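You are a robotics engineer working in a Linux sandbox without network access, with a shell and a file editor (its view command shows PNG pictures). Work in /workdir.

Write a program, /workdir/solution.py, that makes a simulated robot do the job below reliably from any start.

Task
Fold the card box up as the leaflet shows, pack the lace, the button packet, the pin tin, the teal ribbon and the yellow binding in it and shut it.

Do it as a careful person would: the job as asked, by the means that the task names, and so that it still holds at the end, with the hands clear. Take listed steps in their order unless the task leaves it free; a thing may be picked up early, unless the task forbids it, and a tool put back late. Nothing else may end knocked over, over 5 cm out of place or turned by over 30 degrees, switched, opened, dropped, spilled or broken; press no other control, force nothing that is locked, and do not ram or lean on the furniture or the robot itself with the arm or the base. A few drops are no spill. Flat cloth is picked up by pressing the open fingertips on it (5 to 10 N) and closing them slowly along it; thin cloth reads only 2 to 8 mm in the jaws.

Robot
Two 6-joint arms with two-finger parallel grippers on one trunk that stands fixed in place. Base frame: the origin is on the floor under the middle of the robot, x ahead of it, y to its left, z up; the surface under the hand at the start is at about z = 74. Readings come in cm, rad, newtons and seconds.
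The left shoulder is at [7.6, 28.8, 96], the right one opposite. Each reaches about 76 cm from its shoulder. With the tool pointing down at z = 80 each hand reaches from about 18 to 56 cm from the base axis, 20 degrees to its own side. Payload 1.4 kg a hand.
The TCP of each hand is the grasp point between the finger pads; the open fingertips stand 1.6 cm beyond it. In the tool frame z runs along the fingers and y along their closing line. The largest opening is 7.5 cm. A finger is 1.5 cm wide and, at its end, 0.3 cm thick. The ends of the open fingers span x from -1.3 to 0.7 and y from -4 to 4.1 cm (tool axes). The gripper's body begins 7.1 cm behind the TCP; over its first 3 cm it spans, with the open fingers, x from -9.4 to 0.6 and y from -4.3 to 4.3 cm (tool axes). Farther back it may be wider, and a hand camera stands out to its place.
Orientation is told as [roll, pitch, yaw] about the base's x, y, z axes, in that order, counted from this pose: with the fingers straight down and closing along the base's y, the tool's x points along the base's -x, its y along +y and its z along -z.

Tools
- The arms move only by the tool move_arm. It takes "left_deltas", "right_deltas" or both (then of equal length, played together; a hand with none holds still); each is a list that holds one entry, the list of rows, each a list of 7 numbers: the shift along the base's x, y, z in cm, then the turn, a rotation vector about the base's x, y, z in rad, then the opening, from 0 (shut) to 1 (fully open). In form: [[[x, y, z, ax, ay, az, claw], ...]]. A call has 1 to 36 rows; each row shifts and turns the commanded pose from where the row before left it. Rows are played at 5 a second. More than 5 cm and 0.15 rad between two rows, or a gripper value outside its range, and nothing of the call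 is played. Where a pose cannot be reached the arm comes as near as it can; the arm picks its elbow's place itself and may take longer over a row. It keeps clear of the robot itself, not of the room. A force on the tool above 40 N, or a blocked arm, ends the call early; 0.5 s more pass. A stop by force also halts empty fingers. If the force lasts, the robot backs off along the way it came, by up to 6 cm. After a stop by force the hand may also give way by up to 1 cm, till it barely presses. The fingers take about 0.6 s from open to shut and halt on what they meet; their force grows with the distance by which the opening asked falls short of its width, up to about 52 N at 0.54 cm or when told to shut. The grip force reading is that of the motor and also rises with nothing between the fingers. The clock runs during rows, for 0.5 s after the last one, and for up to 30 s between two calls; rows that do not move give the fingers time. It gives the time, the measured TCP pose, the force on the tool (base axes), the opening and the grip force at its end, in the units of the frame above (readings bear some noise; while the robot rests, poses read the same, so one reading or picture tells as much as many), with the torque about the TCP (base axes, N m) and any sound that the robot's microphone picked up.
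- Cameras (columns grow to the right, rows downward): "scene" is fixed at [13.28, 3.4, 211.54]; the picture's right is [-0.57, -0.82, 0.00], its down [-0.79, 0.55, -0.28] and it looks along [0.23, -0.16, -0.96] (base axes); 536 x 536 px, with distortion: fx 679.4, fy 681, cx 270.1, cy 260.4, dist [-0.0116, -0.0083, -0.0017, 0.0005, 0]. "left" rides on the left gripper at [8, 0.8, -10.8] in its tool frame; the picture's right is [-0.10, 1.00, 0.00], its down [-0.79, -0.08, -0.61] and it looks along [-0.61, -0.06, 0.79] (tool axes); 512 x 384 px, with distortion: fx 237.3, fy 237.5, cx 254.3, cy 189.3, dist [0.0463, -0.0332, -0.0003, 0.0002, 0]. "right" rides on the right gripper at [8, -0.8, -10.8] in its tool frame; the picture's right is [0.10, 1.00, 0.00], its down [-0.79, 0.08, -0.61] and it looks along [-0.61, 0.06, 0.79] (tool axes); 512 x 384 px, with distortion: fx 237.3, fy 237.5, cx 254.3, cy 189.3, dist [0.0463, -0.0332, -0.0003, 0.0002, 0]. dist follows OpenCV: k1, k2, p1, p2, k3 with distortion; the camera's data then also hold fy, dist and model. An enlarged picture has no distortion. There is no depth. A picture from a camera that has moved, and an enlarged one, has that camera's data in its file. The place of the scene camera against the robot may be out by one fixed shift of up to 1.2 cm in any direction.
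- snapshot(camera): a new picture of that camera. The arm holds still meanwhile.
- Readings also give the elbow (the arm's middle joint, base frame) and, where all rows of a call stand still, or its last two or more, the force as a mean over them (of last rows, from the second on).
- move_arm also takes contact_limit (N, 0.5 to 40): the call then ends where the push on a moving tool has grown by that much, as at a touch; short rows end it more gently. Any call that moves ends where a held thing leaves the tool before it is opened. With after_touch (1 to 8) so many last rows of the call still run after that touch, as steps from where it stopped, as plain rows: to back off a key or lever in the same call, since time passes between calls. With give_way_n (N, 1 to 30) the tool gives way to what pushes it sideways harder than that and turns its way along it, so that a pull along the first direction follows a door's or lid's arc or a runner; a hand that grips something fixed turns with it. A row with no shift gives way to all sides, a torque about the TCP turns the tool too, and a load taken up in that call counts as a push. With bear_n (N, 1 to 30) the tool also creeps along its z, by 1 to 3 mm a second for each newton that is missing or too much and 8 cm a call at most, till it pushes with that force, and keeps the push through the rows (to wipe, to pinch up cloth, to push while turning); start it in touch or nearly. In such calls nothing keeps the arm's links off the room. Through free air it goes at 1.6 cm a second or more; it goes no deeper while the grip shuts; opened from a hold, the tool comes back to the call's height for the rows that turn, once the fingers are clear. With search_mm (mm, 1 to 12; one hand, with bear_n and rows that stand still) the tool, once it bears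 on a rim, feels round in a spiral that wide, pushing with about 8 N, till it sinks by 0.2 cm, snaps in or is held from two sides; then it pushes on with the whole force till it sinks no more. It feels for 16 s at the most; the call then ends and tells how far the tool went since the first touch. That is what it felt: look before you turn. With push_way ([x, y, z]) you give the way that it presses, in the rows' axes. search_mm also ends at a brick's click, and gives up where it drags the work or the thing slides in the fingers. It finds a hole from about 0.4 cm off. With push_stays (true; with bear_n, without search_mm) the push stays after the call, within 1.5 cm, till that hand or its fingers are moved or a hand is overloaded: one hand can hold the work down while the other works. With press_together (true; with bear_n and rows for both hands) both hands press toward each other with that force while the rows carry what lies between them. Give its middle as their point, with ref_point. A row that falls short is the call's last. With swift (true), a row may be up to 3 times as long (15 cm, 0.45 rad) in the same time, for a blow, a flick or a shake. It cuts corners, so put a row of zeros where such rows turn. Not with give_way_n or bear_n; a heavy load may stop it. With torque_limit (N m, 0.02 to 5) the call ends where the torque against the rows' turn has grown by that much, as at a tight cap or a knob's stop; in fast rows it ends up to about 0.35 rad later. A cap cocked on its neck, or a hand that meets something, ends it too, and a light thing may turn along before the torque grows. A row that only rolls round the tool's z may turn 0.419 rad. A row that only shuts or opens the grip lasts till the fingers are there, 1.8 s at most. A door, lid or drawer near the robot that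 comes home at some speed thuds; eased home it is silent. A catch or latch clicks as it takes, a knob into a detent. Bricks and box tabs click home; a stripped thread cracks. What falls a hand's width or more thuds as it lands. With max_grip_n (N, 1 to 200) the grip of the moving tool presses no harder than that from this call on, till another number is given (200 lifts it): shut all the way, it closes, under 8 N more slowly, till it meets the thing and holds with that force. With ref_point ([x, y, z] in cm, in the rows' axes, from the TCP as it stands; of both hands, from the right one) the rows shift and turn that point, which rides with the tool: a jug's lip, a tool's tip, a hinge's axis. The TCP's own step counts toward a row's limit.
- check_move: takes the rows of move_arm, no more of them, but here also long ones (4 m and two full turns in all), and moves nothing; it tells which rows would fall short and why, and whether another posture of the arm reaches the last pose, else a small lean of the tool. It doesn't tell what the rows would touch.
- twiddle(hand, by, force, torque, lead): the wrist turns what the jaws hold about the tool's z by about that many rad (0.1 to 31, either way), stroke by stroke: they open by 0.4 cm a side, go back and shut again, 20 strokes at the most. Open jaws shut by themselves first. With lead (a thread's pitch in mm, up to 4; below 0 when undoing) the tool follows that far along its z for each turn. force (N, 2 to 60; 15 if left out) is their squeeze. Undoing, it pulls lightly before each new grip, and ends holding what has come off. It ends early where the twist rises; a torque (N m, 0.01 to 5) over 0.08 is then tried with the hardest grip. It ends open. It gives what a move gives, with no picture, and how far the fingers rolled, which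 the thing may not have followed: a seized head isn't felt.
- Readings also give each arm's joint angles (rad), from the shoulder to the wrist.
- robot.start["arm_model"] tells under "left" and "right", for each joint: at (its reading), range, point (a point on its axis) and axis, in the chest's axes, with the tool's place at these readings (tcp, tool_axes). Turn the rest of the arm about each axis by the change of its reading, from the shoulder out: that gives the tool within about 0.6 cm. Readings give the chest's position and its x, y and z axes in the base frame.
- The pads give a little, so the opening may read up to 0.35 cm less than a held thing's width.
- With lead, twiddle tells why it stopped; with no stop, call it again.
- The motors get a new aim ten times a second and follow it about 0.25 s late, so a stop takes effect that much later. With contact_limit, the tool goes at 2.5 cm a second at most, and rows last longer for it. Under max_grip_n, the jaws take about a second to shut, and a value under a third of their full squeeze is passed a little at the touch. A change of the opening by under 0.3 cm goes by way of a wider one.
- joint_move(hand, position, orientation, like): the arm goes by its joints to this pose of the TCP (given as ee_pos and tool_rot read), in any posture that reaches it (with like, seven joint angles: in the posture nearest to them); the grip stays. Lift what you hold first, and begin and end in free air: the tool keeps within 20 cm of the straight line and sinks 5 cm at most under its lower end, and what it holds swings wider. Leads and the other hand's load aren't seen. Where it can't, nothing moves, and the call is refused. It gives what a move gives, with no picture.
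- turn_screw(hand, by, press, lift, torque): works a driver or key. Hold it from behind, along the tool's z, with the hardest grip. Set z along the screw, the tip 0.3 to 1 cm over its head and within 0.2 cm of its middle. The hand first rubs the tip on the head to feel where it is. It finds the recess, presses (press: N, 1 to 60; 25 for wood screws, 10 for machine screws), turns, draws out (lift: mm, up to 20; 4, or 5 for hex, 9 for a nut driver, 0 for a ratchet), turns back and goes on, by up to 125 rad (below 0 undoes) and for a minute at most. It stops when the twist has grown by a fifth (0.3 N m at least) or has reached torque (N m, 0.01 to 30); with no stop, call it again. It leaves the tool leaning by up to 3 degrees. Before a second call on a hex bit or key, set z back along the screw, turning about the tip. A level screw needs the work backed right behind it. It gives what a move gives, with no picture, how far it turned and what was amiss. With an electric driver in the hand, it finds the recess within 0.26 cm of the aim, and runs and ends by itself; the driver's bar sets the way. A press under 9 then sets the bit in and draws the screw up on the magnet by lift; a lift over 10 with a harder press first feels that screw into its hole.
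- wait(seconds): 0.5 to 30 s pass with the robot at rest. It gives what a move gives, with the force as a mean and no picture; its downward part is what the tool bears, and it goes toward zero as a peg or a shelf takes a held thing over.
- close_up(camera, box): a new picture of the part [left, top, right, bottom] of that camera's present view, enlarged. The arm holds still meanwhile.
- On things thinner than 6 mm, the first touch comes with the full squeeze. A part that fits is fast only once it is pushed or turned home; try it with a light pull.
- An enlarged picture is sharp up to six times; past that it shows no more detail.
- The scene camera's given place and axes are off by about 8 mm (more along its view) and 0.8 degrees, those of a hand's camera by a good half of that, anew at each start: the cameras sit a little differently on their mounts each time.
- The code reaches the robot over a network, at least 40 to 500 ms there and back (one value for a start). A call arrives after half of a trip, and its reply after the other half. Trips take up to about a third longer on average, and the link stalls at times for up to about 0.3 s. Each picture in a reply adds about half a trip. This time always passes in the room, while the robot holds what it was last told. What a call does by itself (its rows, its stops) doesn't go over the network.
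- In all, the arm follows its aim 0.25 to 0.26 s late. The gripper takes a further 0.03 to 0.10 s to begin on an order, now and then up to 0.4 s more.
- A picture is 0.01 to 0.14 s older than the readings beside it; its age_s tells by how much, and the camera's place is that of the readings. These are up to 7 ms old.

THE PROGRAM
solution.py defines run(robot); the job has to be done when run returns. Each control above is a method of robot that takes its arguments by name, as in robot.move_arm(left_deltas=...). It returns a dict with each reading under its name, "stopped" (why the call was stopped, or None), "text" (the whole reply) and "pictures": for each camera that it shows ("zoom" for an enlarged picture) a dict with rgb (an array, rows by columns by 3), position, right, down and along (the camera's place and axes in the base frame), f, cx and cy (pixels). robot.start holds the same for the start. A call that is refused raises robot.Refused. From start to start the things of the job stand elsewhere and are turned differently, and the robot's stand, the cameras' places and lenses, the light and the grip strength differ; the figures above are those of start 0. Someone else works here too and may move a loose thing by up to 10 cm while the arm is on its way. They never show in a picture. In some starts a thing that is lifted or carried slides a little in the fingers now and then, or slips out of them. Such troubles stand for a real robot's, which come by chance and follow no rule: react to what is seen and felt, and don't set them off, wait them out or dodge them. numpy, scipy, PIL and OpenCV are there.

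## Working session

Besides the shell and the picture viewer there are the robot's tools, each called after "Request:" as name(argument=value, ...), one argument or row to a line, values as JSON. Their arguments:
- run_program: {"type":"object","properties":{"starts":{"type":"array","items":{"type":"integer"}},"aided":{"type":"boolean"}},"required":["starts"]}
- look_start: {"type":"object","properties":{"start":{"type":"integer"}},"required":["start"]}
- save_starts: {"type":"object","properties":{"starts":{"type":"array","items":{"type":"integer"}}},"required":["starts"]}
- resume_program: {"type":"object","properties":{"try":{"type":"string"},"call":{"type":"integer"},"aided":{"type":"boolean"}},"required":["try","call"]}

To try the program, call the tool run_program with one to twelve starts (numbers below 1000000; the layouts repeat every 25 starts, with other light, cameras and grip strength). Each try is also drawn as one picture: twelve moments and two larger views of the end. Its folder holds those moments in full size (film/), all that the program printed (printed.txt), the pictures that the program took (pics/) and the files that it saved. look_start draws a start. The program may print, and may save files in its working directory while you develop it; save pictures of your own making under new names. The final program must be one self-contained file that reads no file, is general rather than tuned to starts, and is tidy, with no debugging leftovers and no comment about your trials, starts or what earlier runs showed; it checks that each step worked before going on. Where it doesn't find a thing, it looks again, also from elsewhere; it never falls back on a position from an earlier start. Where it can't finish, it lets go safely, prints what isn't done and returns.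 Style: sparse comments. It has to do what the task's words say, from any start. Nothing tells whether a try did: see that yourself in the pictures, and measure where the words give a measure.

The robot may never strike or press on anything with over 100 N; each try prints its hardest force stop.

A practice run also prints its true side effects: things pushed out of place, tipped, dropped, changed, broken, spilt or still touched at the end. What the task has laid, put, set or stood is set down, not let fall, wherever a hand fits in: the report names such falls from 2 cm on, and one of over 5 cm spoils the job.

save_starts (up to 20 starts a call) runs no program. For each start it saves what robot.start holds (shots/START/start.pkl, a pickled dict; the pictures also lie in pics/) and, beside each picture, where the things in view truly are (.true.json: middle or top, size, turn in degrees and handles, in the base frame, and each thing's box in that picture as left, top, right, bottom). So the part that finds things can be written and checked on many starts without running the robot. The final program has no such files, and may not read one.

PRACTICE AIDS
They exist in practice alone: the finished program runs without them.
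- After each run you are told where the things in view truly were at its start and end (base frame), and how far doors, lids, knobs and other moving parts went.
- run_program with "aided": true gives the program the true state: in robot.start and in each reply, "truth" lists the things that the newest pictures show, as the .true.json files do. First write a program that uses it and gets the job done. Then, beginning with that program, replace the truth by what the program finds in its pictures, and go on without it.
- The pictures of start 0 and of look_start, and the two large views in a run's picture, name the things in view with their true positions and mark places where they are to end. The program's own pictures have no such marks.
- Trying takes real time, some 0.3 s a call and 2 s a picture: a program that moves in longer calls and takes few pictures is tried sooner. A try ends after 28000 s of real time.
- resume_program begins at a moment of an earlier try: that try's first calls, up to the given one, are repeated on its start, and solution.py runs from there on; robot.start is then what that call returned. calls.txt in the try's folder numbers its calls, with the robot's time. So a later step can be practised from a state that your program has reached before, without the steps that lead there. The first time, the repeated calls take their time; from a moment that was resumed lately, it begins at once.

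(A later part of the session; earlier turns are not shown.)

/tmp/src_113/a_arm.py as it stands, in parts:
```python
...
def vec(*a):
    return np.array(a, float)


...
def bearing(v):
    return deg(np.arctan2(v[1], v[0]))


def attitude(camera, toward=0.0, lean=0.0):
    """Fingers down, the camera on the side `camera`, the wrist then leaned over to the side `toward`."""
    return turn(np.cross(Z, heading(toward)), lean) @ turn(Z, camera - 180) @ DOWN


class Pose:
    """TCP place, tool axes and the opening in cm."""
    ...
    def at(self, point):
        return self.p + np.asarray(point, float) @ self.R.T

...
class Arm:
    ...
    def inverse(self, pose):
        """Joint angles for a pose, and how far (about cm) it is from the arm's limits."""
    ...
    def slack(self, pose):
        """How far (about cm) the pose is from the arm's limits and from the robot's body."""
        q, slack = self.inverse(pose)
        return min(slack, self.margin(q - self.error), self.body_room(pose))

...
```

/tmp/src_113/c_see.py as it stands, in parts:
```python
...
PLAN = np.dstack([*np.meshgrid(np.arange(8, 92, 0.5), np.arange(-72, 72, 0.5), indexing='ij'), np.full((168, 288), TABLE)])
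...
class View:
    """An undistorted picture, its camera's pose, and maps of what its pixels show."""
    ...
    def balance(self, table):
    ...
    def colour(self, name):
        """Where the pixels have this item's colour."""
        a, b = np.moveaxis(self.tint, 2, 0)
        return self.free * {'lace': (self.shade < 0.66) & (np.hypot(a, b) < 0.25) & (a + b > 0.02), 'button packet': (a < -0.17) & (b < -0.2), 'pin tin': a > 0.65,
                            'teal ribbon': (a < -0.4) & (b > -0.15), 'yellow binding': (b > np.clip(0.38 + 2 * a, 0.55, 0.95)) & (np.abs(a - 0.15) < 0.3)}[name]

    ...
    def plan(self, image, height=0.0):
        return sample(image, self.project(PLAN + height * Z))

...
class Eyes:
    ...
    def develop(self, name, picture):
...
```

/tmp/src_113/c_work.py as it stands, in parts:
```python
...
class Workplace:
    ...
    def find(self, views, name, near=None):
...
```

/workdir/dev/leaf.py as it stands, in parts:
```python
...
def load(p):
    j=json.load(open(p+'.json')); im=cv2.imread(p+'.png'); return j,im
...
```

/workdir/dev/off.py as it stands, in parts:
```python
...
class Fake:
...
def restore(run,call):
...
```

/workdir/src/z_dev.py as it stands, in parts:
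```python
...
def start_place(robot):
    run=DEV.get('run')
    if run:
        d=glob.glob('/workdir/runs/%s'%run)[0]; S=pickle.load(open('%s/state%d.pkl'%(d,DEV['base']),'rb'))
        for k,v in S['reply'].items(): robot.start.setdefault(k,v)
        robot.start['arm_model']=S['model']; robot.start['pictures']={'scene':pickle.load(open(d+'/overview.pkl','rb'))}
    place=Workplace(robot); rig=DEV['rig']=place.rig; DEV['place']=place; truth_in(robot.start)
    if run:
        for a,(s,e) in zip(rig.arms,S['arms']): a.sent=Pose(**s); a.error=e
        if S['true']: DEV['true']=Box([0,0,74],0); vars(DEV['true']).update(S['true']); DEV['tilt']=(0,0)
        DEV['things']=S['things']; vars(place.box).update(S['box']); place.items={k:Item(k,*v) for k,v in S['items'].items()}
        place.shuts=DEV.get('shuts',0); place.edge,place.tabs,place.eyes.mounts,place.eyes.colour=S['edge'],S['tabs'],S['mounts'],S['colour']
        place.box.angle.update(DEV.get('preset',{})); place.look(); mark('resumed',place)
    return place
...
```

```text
truly, at the start (base frame, cm): card box middle [46.7, -11.4, 74.1], turned -6.0 degrees; lace middle [55.1, 39.9, 74.9], turned -161.0 degrees; card box inside top [46.7, -11.2, 74.3], turned -6.0 degrees; button packet middle [30.8, 16.4, 74.9], turned 57.0 degrees; pin tin middle [36.9, -34.0, 74.9], turned -116.0 degrees; teal ribbon middle [33.4, -44.6, 74.9], turned 108.0 degrees; yellow binding middle [54.9, -37.7, 74.9], turned 74.0 degrees; card box left back ear middle [36.4, 0.3, 74.1], turned to 0.0 degrees (shut 90.0, open 0.0); card box inner wall middle [45.0, -27.3, 74.1], turned to 0.0 degrees (shut 90.0, open 0.0); card box left front ear middle [34.1, -20.8, 74.1], turned to -0.0 degrees (shut 90.0, open 0.0); card box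 wall top middle [45.3, -24.6, 74.1], turned to -0.0 degrees (shut 90.0, open 0.0); card box left lid wing middle [38.5, 10.6, 74.1], turned to 0.0 degrees (shut 90.0, open 0.0); card box front wall middle [45.6, -21.9, 74.1], turned to -0.0 degrees (shut 90.0, open 0.0); card box left side middle [35.2, -10.1, 74.1], turned to 0.0 degrees (shut 90.0, open 0.0); card box back wall middle [47.9, -0.9, 74.1], turned to -0.0 degrees (shut 90.0, open 0.0); card box lid middle [49.0, 9.1, 74.1], turned to 0.0 degrees (shut 90.0, open 0.0)
truly, at the end (base frame, cm): card box middle [39.0, -9.6, 74.1], turned 11.0 degrees; card box inside top [39.0, -9.4, 74.3], turned 11.0 degrees; card box wall top middle [40.6, -17.3, 79.0], turned to 80.2 degrees (shut 90.0, open 0.0); card box right back ear middle [43.8, -0.6, 76.6], turned to 89.6 degrees (shut 90.0, open 0.0); card box back wall middle [37.4, -1.5, 76.6], turned to 87.4 degrees (shut 90.0, open 0.0); card box left front ear middle [34.4, -18.5, 76.6], turned to 89.6 degrees (shut 90.0, open 0.0); card box lid flap middle [40.4, -16.5, 77.0], turned to 87.0 degrees (shut 90.0, open 0.0); card box front wall middle [40.6, -17.6, 76.6], turned to 89.5 degrees (shut 90.0, open 0.0); card box inner wall middle [40.5, -16.9, 76.7], turned to 98.9 degrees (shut 90.0, open 0.0); card box left back ear middle [31.1, -3.2, 76.6], turned to 89.6 degrees (shut 90.0, open 0.0); card box lid middle [38.9, -8.9, 78.9], turned to 92.6 degrees (shut 90.0, open 0.0); card box left lid wing middle [30.3, -10.9, 77.1], turned to 87.7 degrees (shut 90.0, open 0.0); card box left side middle [30.0, -11.4, 76.6], turned to 89.2 degrees (shut 90.0, open 0.0); card box right front ear middle [46.7, -16.0, 76.6], turned to 89.6 degrees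 (shut 90.0, open 0.0); card box right lid wing middle [47.5, -7.5, 77.1], turned to 87.7 degrees (shut 90.0, open 0.0); card box right side middle [48.0, -7.8, 76.6], turned to 89.2 degrees (shut 90.0, open 0.0)
truly, parts that move: card box left back ear turns from 90 (shut) to 0 (open) degrees: 0 at the start, -29.4 to 159.5 on the way, 89.6 at the end; card box inner wall turns from 90 (shut) to 0 (open) degrees: 0 at the start, 0 to 110.5 on the way, 98.9 at the end; card box left front ear turns from 90 (shut) to 0 (open) degrees: -0 at the start, -29.5 to 160.7 on the way, 89.6 at the end; card box wall top turns from 90 (shut) to 0 (open) degrees: -0 at the start, -0 to 97.7 on the way, 80.2 at the end; card box left lid wing turns from 90 (shut) to 0 (open) degrees: 0 at the start, 0 to 165.1 on the way, 87.7 at the end; card box front wall turns from 90 (shut) to 0 (open) degrees: -0 at the start, -0 to 92.1 on the way, 89.5 at the end; card box left side turns from 90 (shut) to 0 (open) degrees: 0 at the start, -0.4 to 147.6 on the way, 89.2 at the end; card box back wall turns from 90 (shut) to 0 (open) degrees: -0 at the start, -1.5 to 90.5 on the way, 87.4 at the end

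start 78: the program ran to its end; ended at 1609 s after 801 calls; force stops 0; side effects: none; picture: runs/114_start78/film.png
truly, at the start (base frame, cm): card box middle [46.7, -10.8, 74.1], turned 1.0 degrees; lace middle [36.4, 32.1, 74.9], turned 79.0 degrees; card box inside top [46.7, -10.7, 74.3], turned 1.0 degrees; button packet middle [30.0, 20.0, 74.9], turned 120.0 degrees; pin tin middle [59.8, -44.4, 74.9], turned -32.0 degrees; teal ribbon middle [28.9, -41.7, 74.9], turned 4.0 degrees; yellow binding middle [46.0, -38.3, 74.9], turned -77.0 degrees; card box left back ear middle [34.9, -0.6, 74.1], turned to 0.0 degrees (shut 90.0, open 0.0); card box left lid wing middle [35.7, 9.9, 74.1], turned to 0.0 degrees (shut 90.0, open 0.0); card box left side middle [35.2, -11.1, 74.1], turned to 0.0 degrees (shut 90.0, open 0.0); card box back wall middle [46.5, -0.3, 74.1], turned to -0.0 degrees (shut 90.0, open 0.0); card box lid middle [46.2, 9.8, 74.1], turned to 0.0 degrees (shut 90.0, open 0.0); card box lid flap middle [46.0, 19.4, 74.1], turned to 0.0 degrees (shut 90.0, open 0.0); card box left front ear middle [35.4, -21.8, 74.1], turned to -0.0 degrees (shut 90.0, open 0.0); card box right lid wing middle [56.8, 10.3, 74.1], turned to 0.0 degrees (shut 90.0, open 0.0); card box right back ear middle [58.0, 0.0, 74.1], turned to 0.0 degrees (shut 90.0, open 0.0)
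truly, at the end (base frame, cm): card box middle [38.8, -8.8, 74.1], turned 11.0 degrees; card box inside top [38.8, -8.6, 74.3], turned 11.0 degrees; card box wall top middle [40.3, -16.5, 79.0], turned to 81.5 degrees (shut 90.0, open 0.0); card box back wall middle [37.3, -0.7, 76.6], turned to 87.4 degrees (shut 90.0, open 0.0); card box front wall middle [40.3, -16.8, 76.6], turned to 89.5 degrees (shut 90.0, open 0.0); card box right back ear middle [43.8, 0.1, 76.6], turned to 89.6 degrees (shut 90.0, open 0.0); card box left front ear middle [34.1, -17.7, 76.6], turned to 89.6 degrees (shut 90.0, open 0.0); card box lid flap middle [40.1, -15.7, 77.0], turned to 87.1 degrees (shut 90.0, open 0.0); card box inner wall middle [40.2, -16.1, 76.7], turned to 97.6 degrees (shut 90.0, open 0.0); card box left back ear middle [31.0, -2.3, 76.6], turned to 89.6 degrees (shut 90.0, open 0.0); card box lid middle [38.7, -8.1, 79.0], turned to 92.5 degrees (shut 90.0, open 0.0); card box right lid wing middle [47.4, -6.8, 77.1], turned to 87.7 degrees (shut 90.0, open 0.0); card box left lid wing middle [30.1, -10.0, 77.1], turned to 87.7 degrees (shut 90.0, open 0.0); card box left side middle [29.8, -10.5, 76.6], turned to 89.2 degrees (shut 90.0, open 0.0); card box right side middle [47.9, -7.1, 76.6], turned to 89.2 degrees (shut 90.0, open 0.0); leaflet middle [75.0, -6.2, 87.3], turned -97.0 degrees
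truly, parts that move: card box left back ear turns from 90 (shut) to 0 (open) degrees: 0 at the start, -46.5 to 162.5 on the way, 89.6 at the end; card box left lid wing turns from 90 (shut) to 0 (open) degrees: 0 at the start, 0 to 161.9 on the way, 87.7 at the end; card box left side turns from 90 (shut) to 0 (open) degrees: 0 at the start, 0 to 151.7 on the way, 89.2 at the end; card box back wall turns from 90 (shut) to 0 (open) degrees: -0 at the start, -1.5 to 90.5 on the way, 87.4 at the end; card box lid turns from 90 (shut) to 0 (open) degrees: 0 at the start, -5.6 to 92.5 on the way, 92.5 at the end; card box lid flap turns from 90 (shut) to 0 (open) degrees: 0 at the start, -14.9 to 111 on the way, 87.1 at the end; card box left front ear turns from 90 (shut) to 0 (open) degrees: -0 at the start, -43.7 to 159.4 on the way, 89.6 at the end; card box right lid wing turns from 90 (shut) to 0 (open) degrees: 0 at the start, 0 to 160.4 on the way, 87.7 at the end

start 92: the program ran to its end; ended at 1411 s after 831 calls; force stops 1, the hardest at 40 N; side effects: none; picture: runs/114_start92/film.png
truly, at the start (base frame, cm): card box middle [33.5, -6.4, 74.1], turned 29.0 degrees; lace middle [33.7, 31.6, 74.9], turned 45.0 degrees; card box inside top [33.4, -6.2, 74.3], turned 29.0 degrees; button packet middle [23.2, 41.3, 74.9], turned 172.0 degrees; pin tin middle [34.5, -43.2, 74.9], turned 170.0 degrees; teal ribbon middle [50.7, -29.8, 74.9], turned 164.0 degrees; yellow binding middle [28.6, -35.2, 74.9], turned 50.0 degrees; card box left front ear middle [28.5, -21.3, 74.1], turned to -0.0 degrees (shut 90.0, open 0.0); card box wall top middle [39.8, -18.1, 74.1], turned to -0.0 degrees (shut 90.0, open 0.0); card box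 inner wall middle [41.1, -20.4, 74.1], turned to -0.0 degrees (shut 90.0, open 0.0); card box front wall middle [38.5, -15.7, 74.1], turned to -0.0 degrees (shut 90.0, open 0.0); card box left side middle [23.3, -11.9, 74.1], turned to 0.0 degrees (shut 90.0, open 0.0); card box lid flap middle [19.0, 20.2, 74.1], turned to 0.0 degrees (shut 90.0, open 0.0); card box right lid wing middle [32.7, 17.1, 74.1], turned to 0.0 degrees (shut 90.0, open 0.0); card box right front ear middle [48.8, -10.3, 74.1], turned to -0.0 degrees (shut 90.0, open 0.0); card box lid middle [23.6, 11.7, 74.1], turned to -0.0 degrees (shut 90.0, open 0.0)
truly, at the end (base frame, cm): card box middle [39.7, -8.9, 74.1], turned 12.0 degrees; lace middle [37.6, -11.9, 75.2], turned 10.0 degrees; card box inside top [39.7, -8.7, 74.3], turned 12.0 degrees; button packet middle [23.2, 41.3, 74.9], turned 172.0 degrees; pin tin middle [34.5, -43.2, 74.9], turned 170.0 degrees; teal ribbon middle [54.9, -35.2, 74.9], turned 159.0 degrees; yellow binding middle [28.6, -35.2, 74.9], turned 50.0 degrees; card box lid flap middle [34.5, 15.9, 86.7], turned to 54.5 degrees (shut 90.0, open 0.0); card box right lid wing middle [44.7, 10.6, 82.4], turned to 83.7 degrees (shut 90.0, open 0.0); card box wall top middle [41.3, -16.6, 79.0], turned to 80.0 degrees (shut 90.0, open 0.0); card box lid middle [35.9, 9.5, 80.7], turned to -0.6 degrees (shut 90.0, open 0.0); card box inner wall middle [41.3, -16.2, 76.7], turned to 99.0 degrees (shut 90.0, open 0.0); card box front wall middle [41.4, -16.9, 76.6], turned to 89.5 degrees (shut 90.0, open 0.0); card box right front ear middle [47.5, -15.3, 76.6], turned to 89.6 degrees (shut 90.0, open 0.0); card box left front ear middle [35.2, -17.9, 76.6],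 turned to 89.6 degrees (shut 90.0, open 0.0); card box left lid wing middle [27.3, 6.9, 82.5], turned to 85.0 degrees (shut 90.0, open 0.0)
truly, parts that move: card box left front ear turns from 90 (shut) to 0 (open) degrees: -0 at the start, -75 to 162.8 on the way, 89.6 at the end; card box wall top turns from 90 (shut) to 0 (open) degrees: -0 at the start, -0 to 98.4 on the way, 80 at the end; card box inner wall turns from 90 (shut) to 0 (open) degrees: -0 at the start, -0 to 110 on the way, 99 at the end; card box front wall turns from 90 (shut) to 0 (open) degrees: -0 at the start, -0 to 91 on the way, 89.5 at the end; card box left side turns from 90 (shut) to 0 (open) degrees: 0 at the start, -0.1 to 160.5 on the way, 89.6 at the end; card box lid flap turns from 90 (shut) to 0 (open) degrees: 0 at the start, -19.2 to 109.5 on the way, 54.5 at the end; card box right lid wing turns from 90 (shut) to 0 (open) degrees: 0 at the start, 0 to 161.4 on the way, 83.7 at the end; card box right front ear turns from 90 (shut) to 0 (open) degrees: -0 at the start, -36 to 153.1 on the way, 89.6 at the end
Not done: the button packet is not found
```

```bash
cd /workdir; for d in runs/114_start*; do echo "${d##*/}: $(tail -1 $d/log.txt | cut -c1-80) | troubles $(grep -c TROUBLE $d/log.txt) | steps $(grep -c '^==' $d/log.txt)"; done; grep -v "^pair\|^   look\|  cal \|touch" runs/114_start92/log.txt | cut -c1-200
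```

```text
114_start70: DONE | troubles 0 | steps 28
114_start71: DONE | troubles 1 | steps 29
114_start72: DONE | troubles 0 | steps 25
114_start73: DONE | troubles 0 | steps 29
114_start74: DONE | troubles 0 | steps 28
114_start75: DONE | troubles 0 | steps 32
114_start77: DONE | troubles 0 | steps 27
114_start78: DONE | troubles 0 | steps 26
114_start92: GIVEN UP the button packet is not found | troubles 0 | steps 23
114_start96: DONE | troubles 1 | steps 32
114_start98: DONE | troubles 0 | steps 38
114_start99: DONE | troubles 0 | steps 28
sighted [True, True, True]
  stirred 0.06282475274918671
  stirred 0.19973640298931286
== found | call 59 t87 cpu8 (32.9 -6.3 29) 
  picked teal ribbon 4.90 of 5.0, level -0.22
== cleared teal ribbon | call 88 t121 cpu10 (33.0 -6.3 29) 
  picked lace 0.01 of 5.0, level -0.14
== cleared lace | call 122 t174 cpu12 (32.9 -6.4 29) 
slid [ 0.59 -0.22 -0.1 ]
slid [ 1.12 -0.39 -0.08]
sighted [True, True, True]
== slid | call 153 t220 cpu16 (40.1 -8.0 6) 
slid [ 0.31 -0.04 -0.03]
slid [ 0.13  0.11 -0.01]
sighted [True, True, True]
== slid | call 172 t251 cpu19 (39.6 -8.1 1) 
  stirred 0.05633324422972889
  stirred 0.1728321492746711
== calibrated | call 265 t395 cpu33 (39.7 -8.1 1) 
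== wall far wall | call 317 t494 cpu39 (40.0 -8.0 1) fW88 fF-23 fB-23
== wall near wall | call 369 t597 cpu52 (40.1 -8.0 0) nW92 fW88 nF-40 fF-22 nB-37 fB-25
== fold_ear far back ear | call 397 t658 cpu54 (40.1 -8.0 0) nW92 fW81 nF-40 fF-23 nB-36 fB91
== fold_ear near back ear | call 425 t712 cpu59 (40.1 -8.0 0) nW85 fW81 nF-40 fF-22 nB91 fB91
== fold_ear near front ear | call 455 t777 cpu61 (40.1 -8.0 0) nW82 fW81 nF86 fF-22 nB91 fB91
== fold_ear far front ear | call 484 t846 cpu63 (40.3 -8.1 0) nW82 fW76 nF86 fF78 nB92 fB91
NOTE ['stopped in row 6 (right hand): the force on the tool passed its limit at 40 N (the readings are from after the stop); the commanded pose is now the measured one']
adrift right [ 0.09 -0.03  0.27] [-0.03 -0.41 -0.12  0.16  0.02 -0.06]
adrift left [ 0.45 -0.42  0.95] [-0.18 -0.56 -1.16  0.47 -0.65 -0.17]
== raise_front front | call 531 t926 cpu66 (40.6 -3.3 1) nW91 fW76 nF86 fF76 nB90 fB90 F29
== move box | call 546 t946 cpu67 (39.1 -7.8 0) nW92 fW75 nF86 fF78 nB89 fB89 F29
== stand_wall far wall | call 563 t987 cpu70 (39.0 -7.8 -0) nW92 fW89 nF86 fF78 nB90 fB89 F25
== raise_front front | call 589 t1032 cpu72 (39.0 -7.8 -0) nW92 fW83 nF87 fF78 nB90 fB89 F47
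NOTE ['heard: click, click']
== roll_front front | call 624 t1090 cpu74 (39.1 -7.8 0) nW89 fW89 nF90 fF90 nB90 fB91 F90 I180
== move box | call 639 t1108 cpu74 (38.9 -9.0 11) nW89 fW89 nF90 fF90 nB90 fB92 F90 I180
== raise_back back | call 670 t1175 cpu77 (38.9 -8.8 11) nW89 fW89 nF90 fF90 nB94 fB94 F90 I180 B40
== fold_wing near wing | call 689 t1213 cpu79 (38.9 -8.5 11) nW89 fW89 nF90 fF90 nB94 fB94 F90 I180 B36 nw87
== fold_wing far wing | call 708 t1250 cpu81 (38.9 -8.7 11) nW89 fW89 nF90 fF90 nB92 fB92 F90 I180 B31 nw87 fw84
== fold_flap flap | call 727 t1289 cpu83 (38.8 -8.9 11) nW89 fW89 nF90 fF90 nB88 fB88 F90 I180 B32 nw87 fw84 fl55
  picked lace 4.95 of 5.0, level -0.09
  over slot: box [ 0.21 -0.24  0.1 ] 0.8 shift [ 0.25 -0.27  0.  ]
== pack lace | call 794 t1372 cpu86 (38.8 -9.0 12) nW89 fW89 nF90 fF90 nB92 fB92 F90 I180 B32 nw87 fw84 fl55
GIVEN UP the button packet is not found
```

View /workdir/runs/114_start92/film.png

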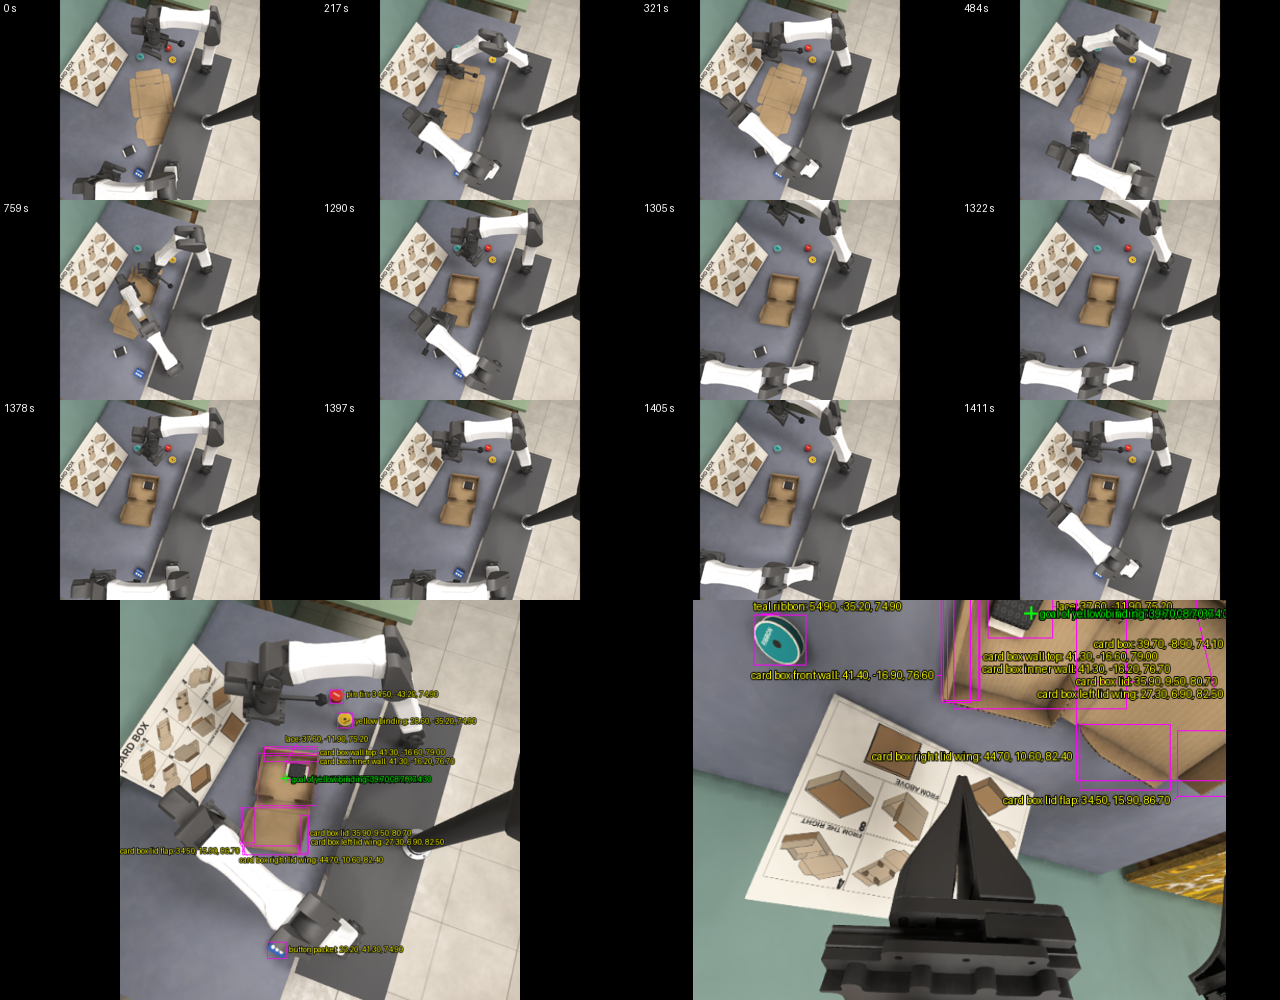

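```bash
cd /workdir; cat > /tmp/t2.py <<'EOF'
import sys; sys.path.insert(0,'dev')
from off import *
run='114_start92'; d='/workdir/runs/'+run
for call in (59,265,727,794):
    pl=restore(run,call); print(call,'edge',pl.edge,{k:i.p[:2] for k,i in pl.items.items()})
pl.eyes.overview=pickle.load(open(d+'/overview.pkl','rb'))
pics=sorted(glob.glob(d+'/pics/*scene.png')); print(len(pics))
for p in pics[-14:]:
    pic=dict(pl.eyes.overview,rgb=cv2.imread(p)[...,::-1].copy())
    v=pl.eyes.develop('scene',pic)
    class R: arms=[]
    v2=View(pic,v.pose,R); v2.balance(pl.eyes.colour['scene'])
    print(p[-14:],{n:(it and it.p[:2]) for n in ('button packet',) for it in [pl.find([v2],n)]})
EOF
python3 /tmp/t2.py; grep -h "TROUBLE\|meets\|NOTE \['stop\|lost\|stopped\|not seen" runs/114_start*/log.txt | cut -c1-140 | sort | uniq -c; for d in runs/114_start*; do echo -n "${d##*/}: "; grep "^==" $d/log.txt | sed -E 's/== //; s/ \|.*//' | sort | uniq -c | awk '$1>1{printf "%s; ", $0}' | tr -s ' '; echo; done
```

```text
59 edge 17.5 {'pin tin': array([ 34.5 , -40.25]), 'teal ribbon': array([ 50.4, -30.9]), 'lace': array([33.2 , 31.55]), 'yellow binding': array([ 27.5, -35.6]), 'button packet': array([22.65, 41.1 ])}
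265 edge 17.5 {'pin tin': array([ 33.6, -43.7]), 'teal ribbon': array([ 50.2, -40. ]), 'lace': array([38.2, 33.6]), 'yellow binding': array([ 28. , -35.1]), 'button packet': array([27.5, 37.5])}
727 edge 17.5 {'pin tin': array([ 33.6, -43.7]), 'teal ribbon': array([ 50.2, -40. ]), 'lace': array([38.2, 33.6]), 'yellow binding': array([ 28. , -35.1]), 'button packet': array([27.5, 37.5])}
794 edge 17.5 {'pin tin': array([ 34.2 , -40.95]), 'teal ribbon': array([ 53.85, -35.65]), 'lace': array([38.25, 33.95]), 'yellow binding': array([ 27. , -35.5])}
81
/806_scene.png {'button packet': None}
/838_scene.png {'button packet': array([22.15, 35.4 ])}
/840_scene.png {'button packet': array([22.7, 41. ])}
/843_scene.png {'button packet': array([22.7, 41. ])}
/846_scene.png {'button packet': None}
/849_scene.png {'button packet': None}
/852_scene.png {'button packet': None}
/855_scene.png {'button packet': None}
/858_scene.png {'button packet': array([22.7, 41. ])}
/861_scene.png {'button packet': array([22.7, 41. ])}
/864_scene.png {'button packet': None}
/867_scene.png {'button packet': None}
/870_scene.png {'button packet': None}
/873_scene.png {'button packet': None}
      1   lost
      1 NOTE ['stopped in row 6 (right hand): the force on the tool passed its limit at 40 N (the readings are from after the stop); the commanded p
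      1 NOTE ['stopped in row 9 (right hand): the held thing left the tool; the commanded pose is now the measured one']
      2 TROUBLE the hands cannot both reach the box
114_start70:  2 fold_ear near back ear; 2 slid; 
114_start71:  2 fold_ear far back ear; 2 move box; 2 slid; 
114_start72:  2 slid; 
114_start73:  2 pack pin tin; 2 slid; 2 wall far wall; 
114_start74:  2 wall far wall; 
114_start75:  2 move box; 2 pack button packet; 3 slid; 2 wall far wall; 
114_start77: 
114_start78: 
114_start92:  2 move box; 2 raise_front front; 2 slid; 
114_start96:  2 fold_ear far back ear; 2 fold_ear near back ear; 2 move box; 3 slid; 2 wall far wall; 
114_start98:  2 fold_ear near back ear; 2 roll_front front; 2 slid; 2 stand_wall far wall; 5 stand_wall near wall; 2 wall far wall; 3 wall near wall; 
114_start99:  2 pack pin tin; 
```

```bash
cd /workdir; sed -n '/^class Eyes/,$p' src/c_see.py | sed -n 1,45p | cut -c1-190; cat > /tmp/t6.py <<'EOF'
import sys; sys.path.insert(0,'dev')
from off import *
pl=restore('114_start92',727); rig=pl.rig; st=Fake(17).start
def cover(arm,x,y,swing,lean):
    home=bearing(arm.foot-(x,-arm.sign*y,0))
    pose=Pose(vec(x,-arm.sign*y,100),attitude(home-arm.sign*swing,home-arm.sign*swing*(lean<16),lean),0)
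    arm.q=arm.inverse(pose)[0]-arm.error; arm.width=0
    R=pose.R@np.array([[-0.10*-arm.sign*1,-0.79,-0.61],[1,0.08*arm.sign,0.06*arm.sign],[0,-0.61,0.79]])
    cam=Pose(pose.at((8,-0.8*arm.sign,-10.8)),R)
    v=View(st['pictures'][arm.name],cam,rig)
    return arm.slack(pose),cv2.erode(v.plan(v.free,1.6),np.ones((7,7)))>0.9
arm=rig.left
tot=np.zeros(PLAN.shape[:2],int)
for k,lo in enumerate([(32,40,0,16),(48,38,0,16),(42,16,0,16),(32,20,90,0),(30,48,-90,0)]):
    s,c=cover(arm,*lo); print(lo,'slack %.1f'%s); tot=np.where((tot==0)&c,k+1,tot)
for i in range(22,70,4): print('%4.0f'%PLAN[i,0,0],''.join(str(tot[i,j]) if tot[i,j] else '.' for j in range(144-20,270,2)))
EOF
python3 /tmp/t6.py
```

```text
class Eyes:
    """Takes pictures, and learns from the flat blank how the cameras sit and what the joints' readings are off by."""

    def __init__(self, rig):
        self.rig, self.colour, self.overview = rig, {}, rig.robot.start['pictures']['scene']
        self.mounts = dict.fromkeys(('scene', 'left', 'right'), np.zeros(6))
        self.sightings, self.touches, self.places = [], [], []

    def camera(self, name, picture, q):
        p, R = vec(*picture['position']), Rotation.from_matrix(np.c_[picture['right'], picture['down'], picture['along']]).as_matrix()
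        if name != 'scene':
            arm = getattr(self.rig, name)
            read, true = arm.posed(q, 0), arm.posed(q + arm.error, 0)
            p, R = true.at((p - read.p) @ read.R), true.R @ read.R.T @ R
        return Pose(p + R @ self.mounts[name][:3], R @ rot(self.mounts[name][3:]))

    def develop(self, name, picture):
        source = name, {k: v for k, v in picture.items() if k != 'rgb'}, None if name == 'scene' else getattr(self.rig, name).q
        view = View(picture, self.camera(*source), self.rig)
        if name not in self.colour:
            self.colour[name] = view.table_colour()
        view.balance(self.colour[name])
        view.source = source
        return view

    def view(self, name):
        return self.develop(name, self.rig.note(self.rig.robot.snapshot(camera=name))['pictures'][name])

    def zoom(self, points):
        """The scene camera's picture of these points, enlarged."""
        whole = self.develop('scene', self.overview)
        pixels, size = whole.project(points), vec(*whole.free.shape[::-1])
        half = np.clip(0.56 * np.ptp(pixels, axis=0).max() + 8, 45, size.min() / 2)
        middle = np.clip((pixels.min(0) + pixels.max(0)) / 2, half, size - half)
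        reply = self.rig.robot.close_up(camera='scene', box=[int(a) for a in (*(middle - half), *(middle + half))])
        return self.develop('scene', self.rig.note(reply)['pictures']['zoom'])

    def sight(self, view, box):
        """Notes where the view's camera stands against the blank, which lies about as `box` says."""
        fit = view.outline_fit(box) or view.outline_fit(box := search([view], box, box.yaw + np.arange(-12, 13, 3)))
        if fit:
            pose, pivot, covariance = fit
            whiten = np.linalg.inv(np.linalg.cholesky(covariance)) @ np.kron(np.eye(2), box.R)
            self.sightings.append((view.source, len(self.places) - 1, box.R.T @ pose.R, box.local(pivot), (pivot - pose.p) @ pose.R, whiten))
            self.adjust()
(32, 40, 0, 16) slack 8.1
(48, 38, 0, 16) slack 3.9
(42, 16, 0, 16) slack 6.8
(32, 20, 90, 0) slack 2.8
(30, 48, -90, 0) slack 2.7
  19 5555555555555555555555555555554444444444444444444444444444444444444444444
  21 5555555555555555555555555555544444444444444444444444444444444444444444444
  23 5555555555555555555555555555444444444444444444444444444444444444444444444
  25 5555555555555555555555555554444444444444444444444444444444444444444444444
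  27 5555555555555555555555555544444444444444444444444444444444444444444444411
  29 5555555555555555555555555444444444444444444444444444444444444444111111111
  31 5533555555555555555555554444444444444444444444444444444411111111111111111
  33 3333333355555555555555544444444444444444444444444111111111111111111111111
  35 333333333333..........444444444444444444.11111111111111111111111111111111
  37 333333333333333......4444444444441111111111111111111111111111111111111111
  39 3333333333333333333.44444411111111111111111111111111111111111111111111111
  41 3333333333333333333333344111111111111111111111111111111111111111111111111
```

```bash
cd /workdir; grep -v "^   look\|  cal \|touch\|sighted\|stirred\|^slid" runs/114_start98/log.txt | sed -n 1,75p | cut -c1-170; grep -B3 -A4 "TROUBLE" runs/114_start71/log.txt | cut -c1-170;  grep -B4 -A6 "lost\|held thing" runs/114_start*/log.txt | cut -c1-170 | sed 's/runs.114_//'
```

```text
== found | call 41 t72 cpu7 (43.9 -19.1 -17) 
  picked button packet 5.38 of 5.5, level 0.03
== cleared button packet | call 69 t115 cpu8 (43.9 -19.1 -17) 
  picked lace 4.98 of 5.0, level -0.03
== cleared lace | call 104 t171 cpu10 (43.9 -19.1 -17) 
== slid | call 126 t214 cpu13 (40.3 -9.0 -4) 
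== slid | call 149 t255 cpu17 (39.6 -8.0 -0) 
== calibrated | call 213 t382 cpu31 (39.5 -7.9 -0) 
pair right [4, -1, 30, -23.1, 0] hold [11.13  4.46  1.9 ] [ 0.06 -0.47 -0.88] room 3.0 merit 0.7
== wall far wall | call 234 t420 cpu34 (39.5 -7.9 0) 
pair right [0, -1, 10, -23.1, 0] hold [11.15  4.73  1.75] [ 0.06 -0.47 -0.88] room 5.1 merit 0.4
pair right [5, -1, -10, 4.8, 14] hold [-6.48 -0.06  1.89] [ 0.14 -0.2  -0.97] room 3.8 merit 2.9
== wall far wall | call 287 t526 cpu40 (39.7 -8.2 1) fW86 fF-12 fB-13
pair right  hold [-10.7   4.    1.9] [ 0.  0. -1.] room 4.0 merit 6.2
pair right [-5, 1, -20, 4.8, 14] hold [2.41 0.39 1.9 ] [-0.02 -0.47 -0.88] room 3.0 merit 1.3
== wall near wall | call 339 t637 cpu52 (39.9 -8.2 1) nW52 fW85 fF-12 fB-13
pair right [-5, 1, -20, 4.8, 14] hold [2.41 0.39 1.9 ] [-0.01 -0.47 -0.88] room 3.0 merit 1.4
== wall near wall | call 371 t702 cpu62 (39.9 -8.2 1) nW74 fW85 fF-12 fB-13
pair right [-5, 1, -20, 4.8, 14] hold [2.41 0.39 1.9 ] [-0.01 -0.47 -0.88] room 3.1 merit -0.4
== wall near wall | call 403 t766 cpu72 (39.9 -8.2 2) nW78 fW86 fF-12 fB-13
pair left [75, 5, 15, False] hold [-4.  -6.   1.9] [ 0.  0. -1.] room 4.2 merit 10.1
pair left [0, 0, 15, False] hold [-3.81 -6.79  1.75] [ 0.14  0.45 -0.88] room 4.3 merit 3.0
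== fold_ear far back ear | call 431 t830 cpu75 (39.9 -8.2 2) nW78 fW74 fF-12 fB91
pair left [75, 5, 15, False] hold [-3.9  -6.4   1.86] [ 0.07  0.23 -0.97] room 4.1 merit 7.4
pair left [0, 0, 15, False] hold [ 0.  -6.   1.9] [ 0.  0. -1.] room 4.1 merit 2.9
== fold_ear near back ear | call 458 t885 cpu79 (39.9 -8.3 2) nW71 fW74 fF-12 nB84 fB90
pair right [75, 12, 15, False] hold [0.39 6.01 1.95] [ 0.01 -0.24 -0.97] room 4.2 merit 9.9
pair right [0, 5, 15, False] hold [0.39 6.01 1.95] [ 0.01 -0.24 -0.97] room 5.1 merit 5.2
== fold_ear near front ear | call 485 t944 cpu81 (39.9 -8.2 2) nW69 fW74 nF84 fF-12 nB84 fB90
pair right  hold [-0.   7.   1.9] [ 0.  0. -1.] room 5.1 merit 6.0
== stand_wall near wall | call 500 t978 cpu85 (39.9 -8.2 2) nW80 fW74 nF86 fF-12 nB84 fB90
pair right [-75, 12, 0, False] hold [-0.23  6.31  1.95] [ 0.01 -0.47 -0.88] room 4.0 merit 7.7
pair right [0, 0, 0, False] hold [-4.47  4.08  1.92] [ 0.31 -0.36 -0.88] room 4.6 merit 2.0
== fold_ear far front ear | call 528 t1046 cpu88 (39.9 -8.3 2) nW80 fW74 nF86 fF78 nB84 fB90
pair left  hold [  0.07 -10.81   1.75] [ 0.21  0.42 -0.88] room 5.5 merit 3.5
pair right [1.5, 1, 10, 10, 38] hold [0.39 7.01 1.95] [ 0.01 -0.24 -0.97] room 3.7 merit 4.4
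== raise_front front | call 572 t1126 cpu91 (39.9 -8.2 1) nW80 fW71 nF86 fF76 nB86 fB91 F46
pair right  hold [-1.61  5.    1.95] [-0.01 -0.24 -0.97] room 3.9 merit 5.7
== stand_wall near wall | call 587 t1161 cpu95 (40.0 -8.3 1) nW80 fW73 nF88 fF77 nB84 fB90 F45
pair right  hold [-4.21  2.76  1.96] [ 0.16 -0.18 -0.97] room 4.0 merit 5.9
== stand_wall far wall | call 602 t1195 cpu97 (40.1 -8.2 1) nW80 fW86 nF86 fF78 nB85 fB91 F44
pair right  hold [0.39 5.01 1.95] [ 0.   -0.24 -0.97] room 5.5 merit 5.9
== stand_wall near wall | call 617 t1230 cpu102 (40.1 -8.2 1) nW80 fW86 nF86 fF79 nB85 fB91 F44
pair right  hold [0.39 5.41 1.9 ] [ 0.01 -0.47 -0.88] room 3.8 merit 4.5
== roll_front front | call 639 t1270 cpu104 (40.1 -8.2 1) nW80 fW85 nF82 fF84 nB84 fB91 F52 I45
pair right  hold [-1.61  7.01  1.95] [ 0.   -0.24 -0.97] room 4.1 merit 5.1
== stand_wall near wall | call 654 t1298 cpu109 (40.0 -8.2 1) nW80 fW85 nF81 fF84 nB85 fB91 F52 I44
pair right  hold [0.39 7.02 1.95] [ 0.01 -0.24 -0.97] room 4.8 merit 4.8
== stand_wall near wall | call 669 t1327 cpu114 (40.1 -8.2 1) nW80 fW86 nF82 fF84 nB84 fB90 F51 I45
pair right  hold [-4.21  2.76  1.96] [ 0.16 -0.18 -0.97] room 4.0 merit 5.7
== stand_wall far wall | call 684 t1354 cpu116 (40.1 -8.3 1) nW79 fW86 nF82 fF84 nB84 fB90 F51 I45
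pair right  hold [0.39 5.41 1.9 ] [ 0.   -0.47 -0.88] room 3.8 merit 4.5
NOTE ['heard: click, click']
== roll_front front | call 718 t1411 cpu118 (40.3 -8.2 2) nW89 fW89 nF90 fF90 nB81 fB92 F90 I180
== move box | call 733 t1432 cpu118 (39.1 -8.9 11) nW89 fW89 nF90 fF90 nB82 fB92 F90 I180
pair left [0, 0, 15, False] hold [-0.  -4.   1.9] [ 0.  0. -1.] room 3.7 merit 1.1
== fold_ear near back ear | call 749 t1464 cpu120 (39.1 -8.9 11) nW89 fW89 nF90 fF90 nB92 fB91 F90 I180
pair right  hold [ 1.02 11.12  1.91] [ 0.02 -0.24 -0.97] room 4.1 merit 4.9
pair left  hold [ 0.2  -0.53  1.9 ] [ 0.1   0.46 -0.88] room 1.9 merit -0.7
== raise_back back | call 782 t1535 cpu123 (39.0 -9.1 10) nW89 fW89 nF90 fF90 nB90 fB90 F90 I180 B34 L4
pair left  hold [-2.5 -2.   1.9] [ 0.  0. -1.] room 7.7 merit 6.3
== fold_wing near wing | call 801 t1575 cpu126 (38.9 -8.0 10) nW89 fW89 nF90 fF90 nB96 fB96 F90 I180 B34 nw87
pair left  hold [-2.5 -2.   1.9] [ 0.  0. -1.] room 5.9 merit 6.9
== fold_wing far wing | call 820 t1614 cpu127 (38.9 -8.2 10) nW89 fW89 nF90 fF90 nB95 fB94 F90 I180 B34 nw87 fw87
pair left  hold [ 0.14 -2.36  1.85] [-0.12  0.21 -0.97] room 3.7 merit 4.4
== fold_flap flap | call 839 t1654 cpu129 (38.8 -8.0 10) nW89 fW89 nF90 fF90 nB96 fB96 F90 I180 B34 nw87 fw87 fl55
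  picked lace 5.03 of 5.0, level -0.19
  over slot: box [ 0.12 -0.43  0.  ] 0.5 shift [ 0.15 -0.45  0.  ]
== pack lace | call 875 t1709 cpu131 (38.8 -7.9 10) nW89 fW89 nF90 fF90 nB96 fB96 F90 I180 B34 nw87 fw87 fl55
  picked button packet 5.39 of 5.5, level -0.14
  over slot: box [ 0.08 -0.49 -0.05] 0.3 shift [ 0.06 -0.49  0.  ]
== pack button packet | call 908 t1758 cpu133 (38.8 -7.9 10) nW89 fW89 nF90 fF90 nB96 fB95 F90 I180 B34 nw87 fw87 fl55
  picked pin tin 4.63 of 4.8, level -0.06
  over slot: box [ 0.06 -0.21  0.  ] -0.2 shift [ 0.06 -0.23  0.  ]
== pack pin tin | call 937 t1800 cpu134 (38.8 -8.0 10) nW89 fW89 nF90 fF90 nB95 fB95 F90 I180 B34 nw87 fw87 fl55
   look5 mis 0.00 (40.5 -8.1 -2) nW88 fW86 nF-22 fF-14 nB-22 fB-15
== wall near wall | call 282 t498 cpu47 (40.5 -8.1 -2) nW88 fW86 nF-22 fF-14 nB-22 fB-15
pair left [75, 0, 15, False] hold [ 0.  -6.   1.9] [ 0.  0. -1.] room 3.9 merit 9.1
TROUBLE the hands cannot both reach the box
   look6 mis 0.00 (40.5 -8.1 -3) nW88 fW81 nF-22 fF-14 nB-22 fB46
== fold_ear far back ear | call 299 t536 cpu49 (40.5 -8.1 -3) nW88 fW81 nF-22 fF-14 nB-22 fB46
   look7 mis 0.00 (39.2 -8.2 -1) nW88 fW81 nF-23 fF-13 nB-22 fB46
== move box | call 313 t558 cpu50 (39.2 -8.2 -1) nW88 fW81 nF-23 fF-13 nB-22 fB46
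start73/log.txt-  over slot: box [-0.02  0.05  0.05] -0.3 shift [0.01 0.05 0.  ]
start73/log.txt-   look20 mis 0.03 (39.2 -8.9 10) nW89 fW89 nF90 fF90 nB86 fB92 F90 I180 B30 nw88 fw85 fl55
start73/log.txt-== pack button packet | call 700 t1235 cpu83 (39.2 -8.9 10) nW89 fW89 nF90 fF90 nB86 fB92 F90 I180 B30 nw88 fw85 fl55
start73/log.txt-  picked pin tin 4.65 of 4.8, level -0.13
start73/log.txt:NOTE ['stopped in row 9 (right hand): the held thing left the tool; the commanded pose is now the measured one']
start73/log.txt:  lost
start73/log.txt-adrift right [ 0.15 -0.01  0.14] [ 0.1  -0.02 -0.29  0.06  0.08  0.04]
start73/log.txt-adrift left [ 0.03 -0.04  0.1 ] [ 0.05  0.16 -0.4   0.27  0.05  0.05]
start73/log.txt-   look21 mis 0.03 (39.1 -8.9 10) nW89 fW89 nF90 fF90 nB86 fB92 F90 I180 B30 nw88 fw85 fl55
start73/log.txt-== pack pin tin | call 724 t1272 cpu84 (39.1 -8.9 10) nW89 fW89 nF90 fF90 nB86 fB92 F90 I180 B30 nw88 fw85 fl55
start73/log.txt-  picked pin tin 4.64 of 4.8, level -0.13
start73/log.txt-  over slot: box [ 0.17  0.13 -0.12] 0.0 shift [0.17 0.13 0.  ]
```

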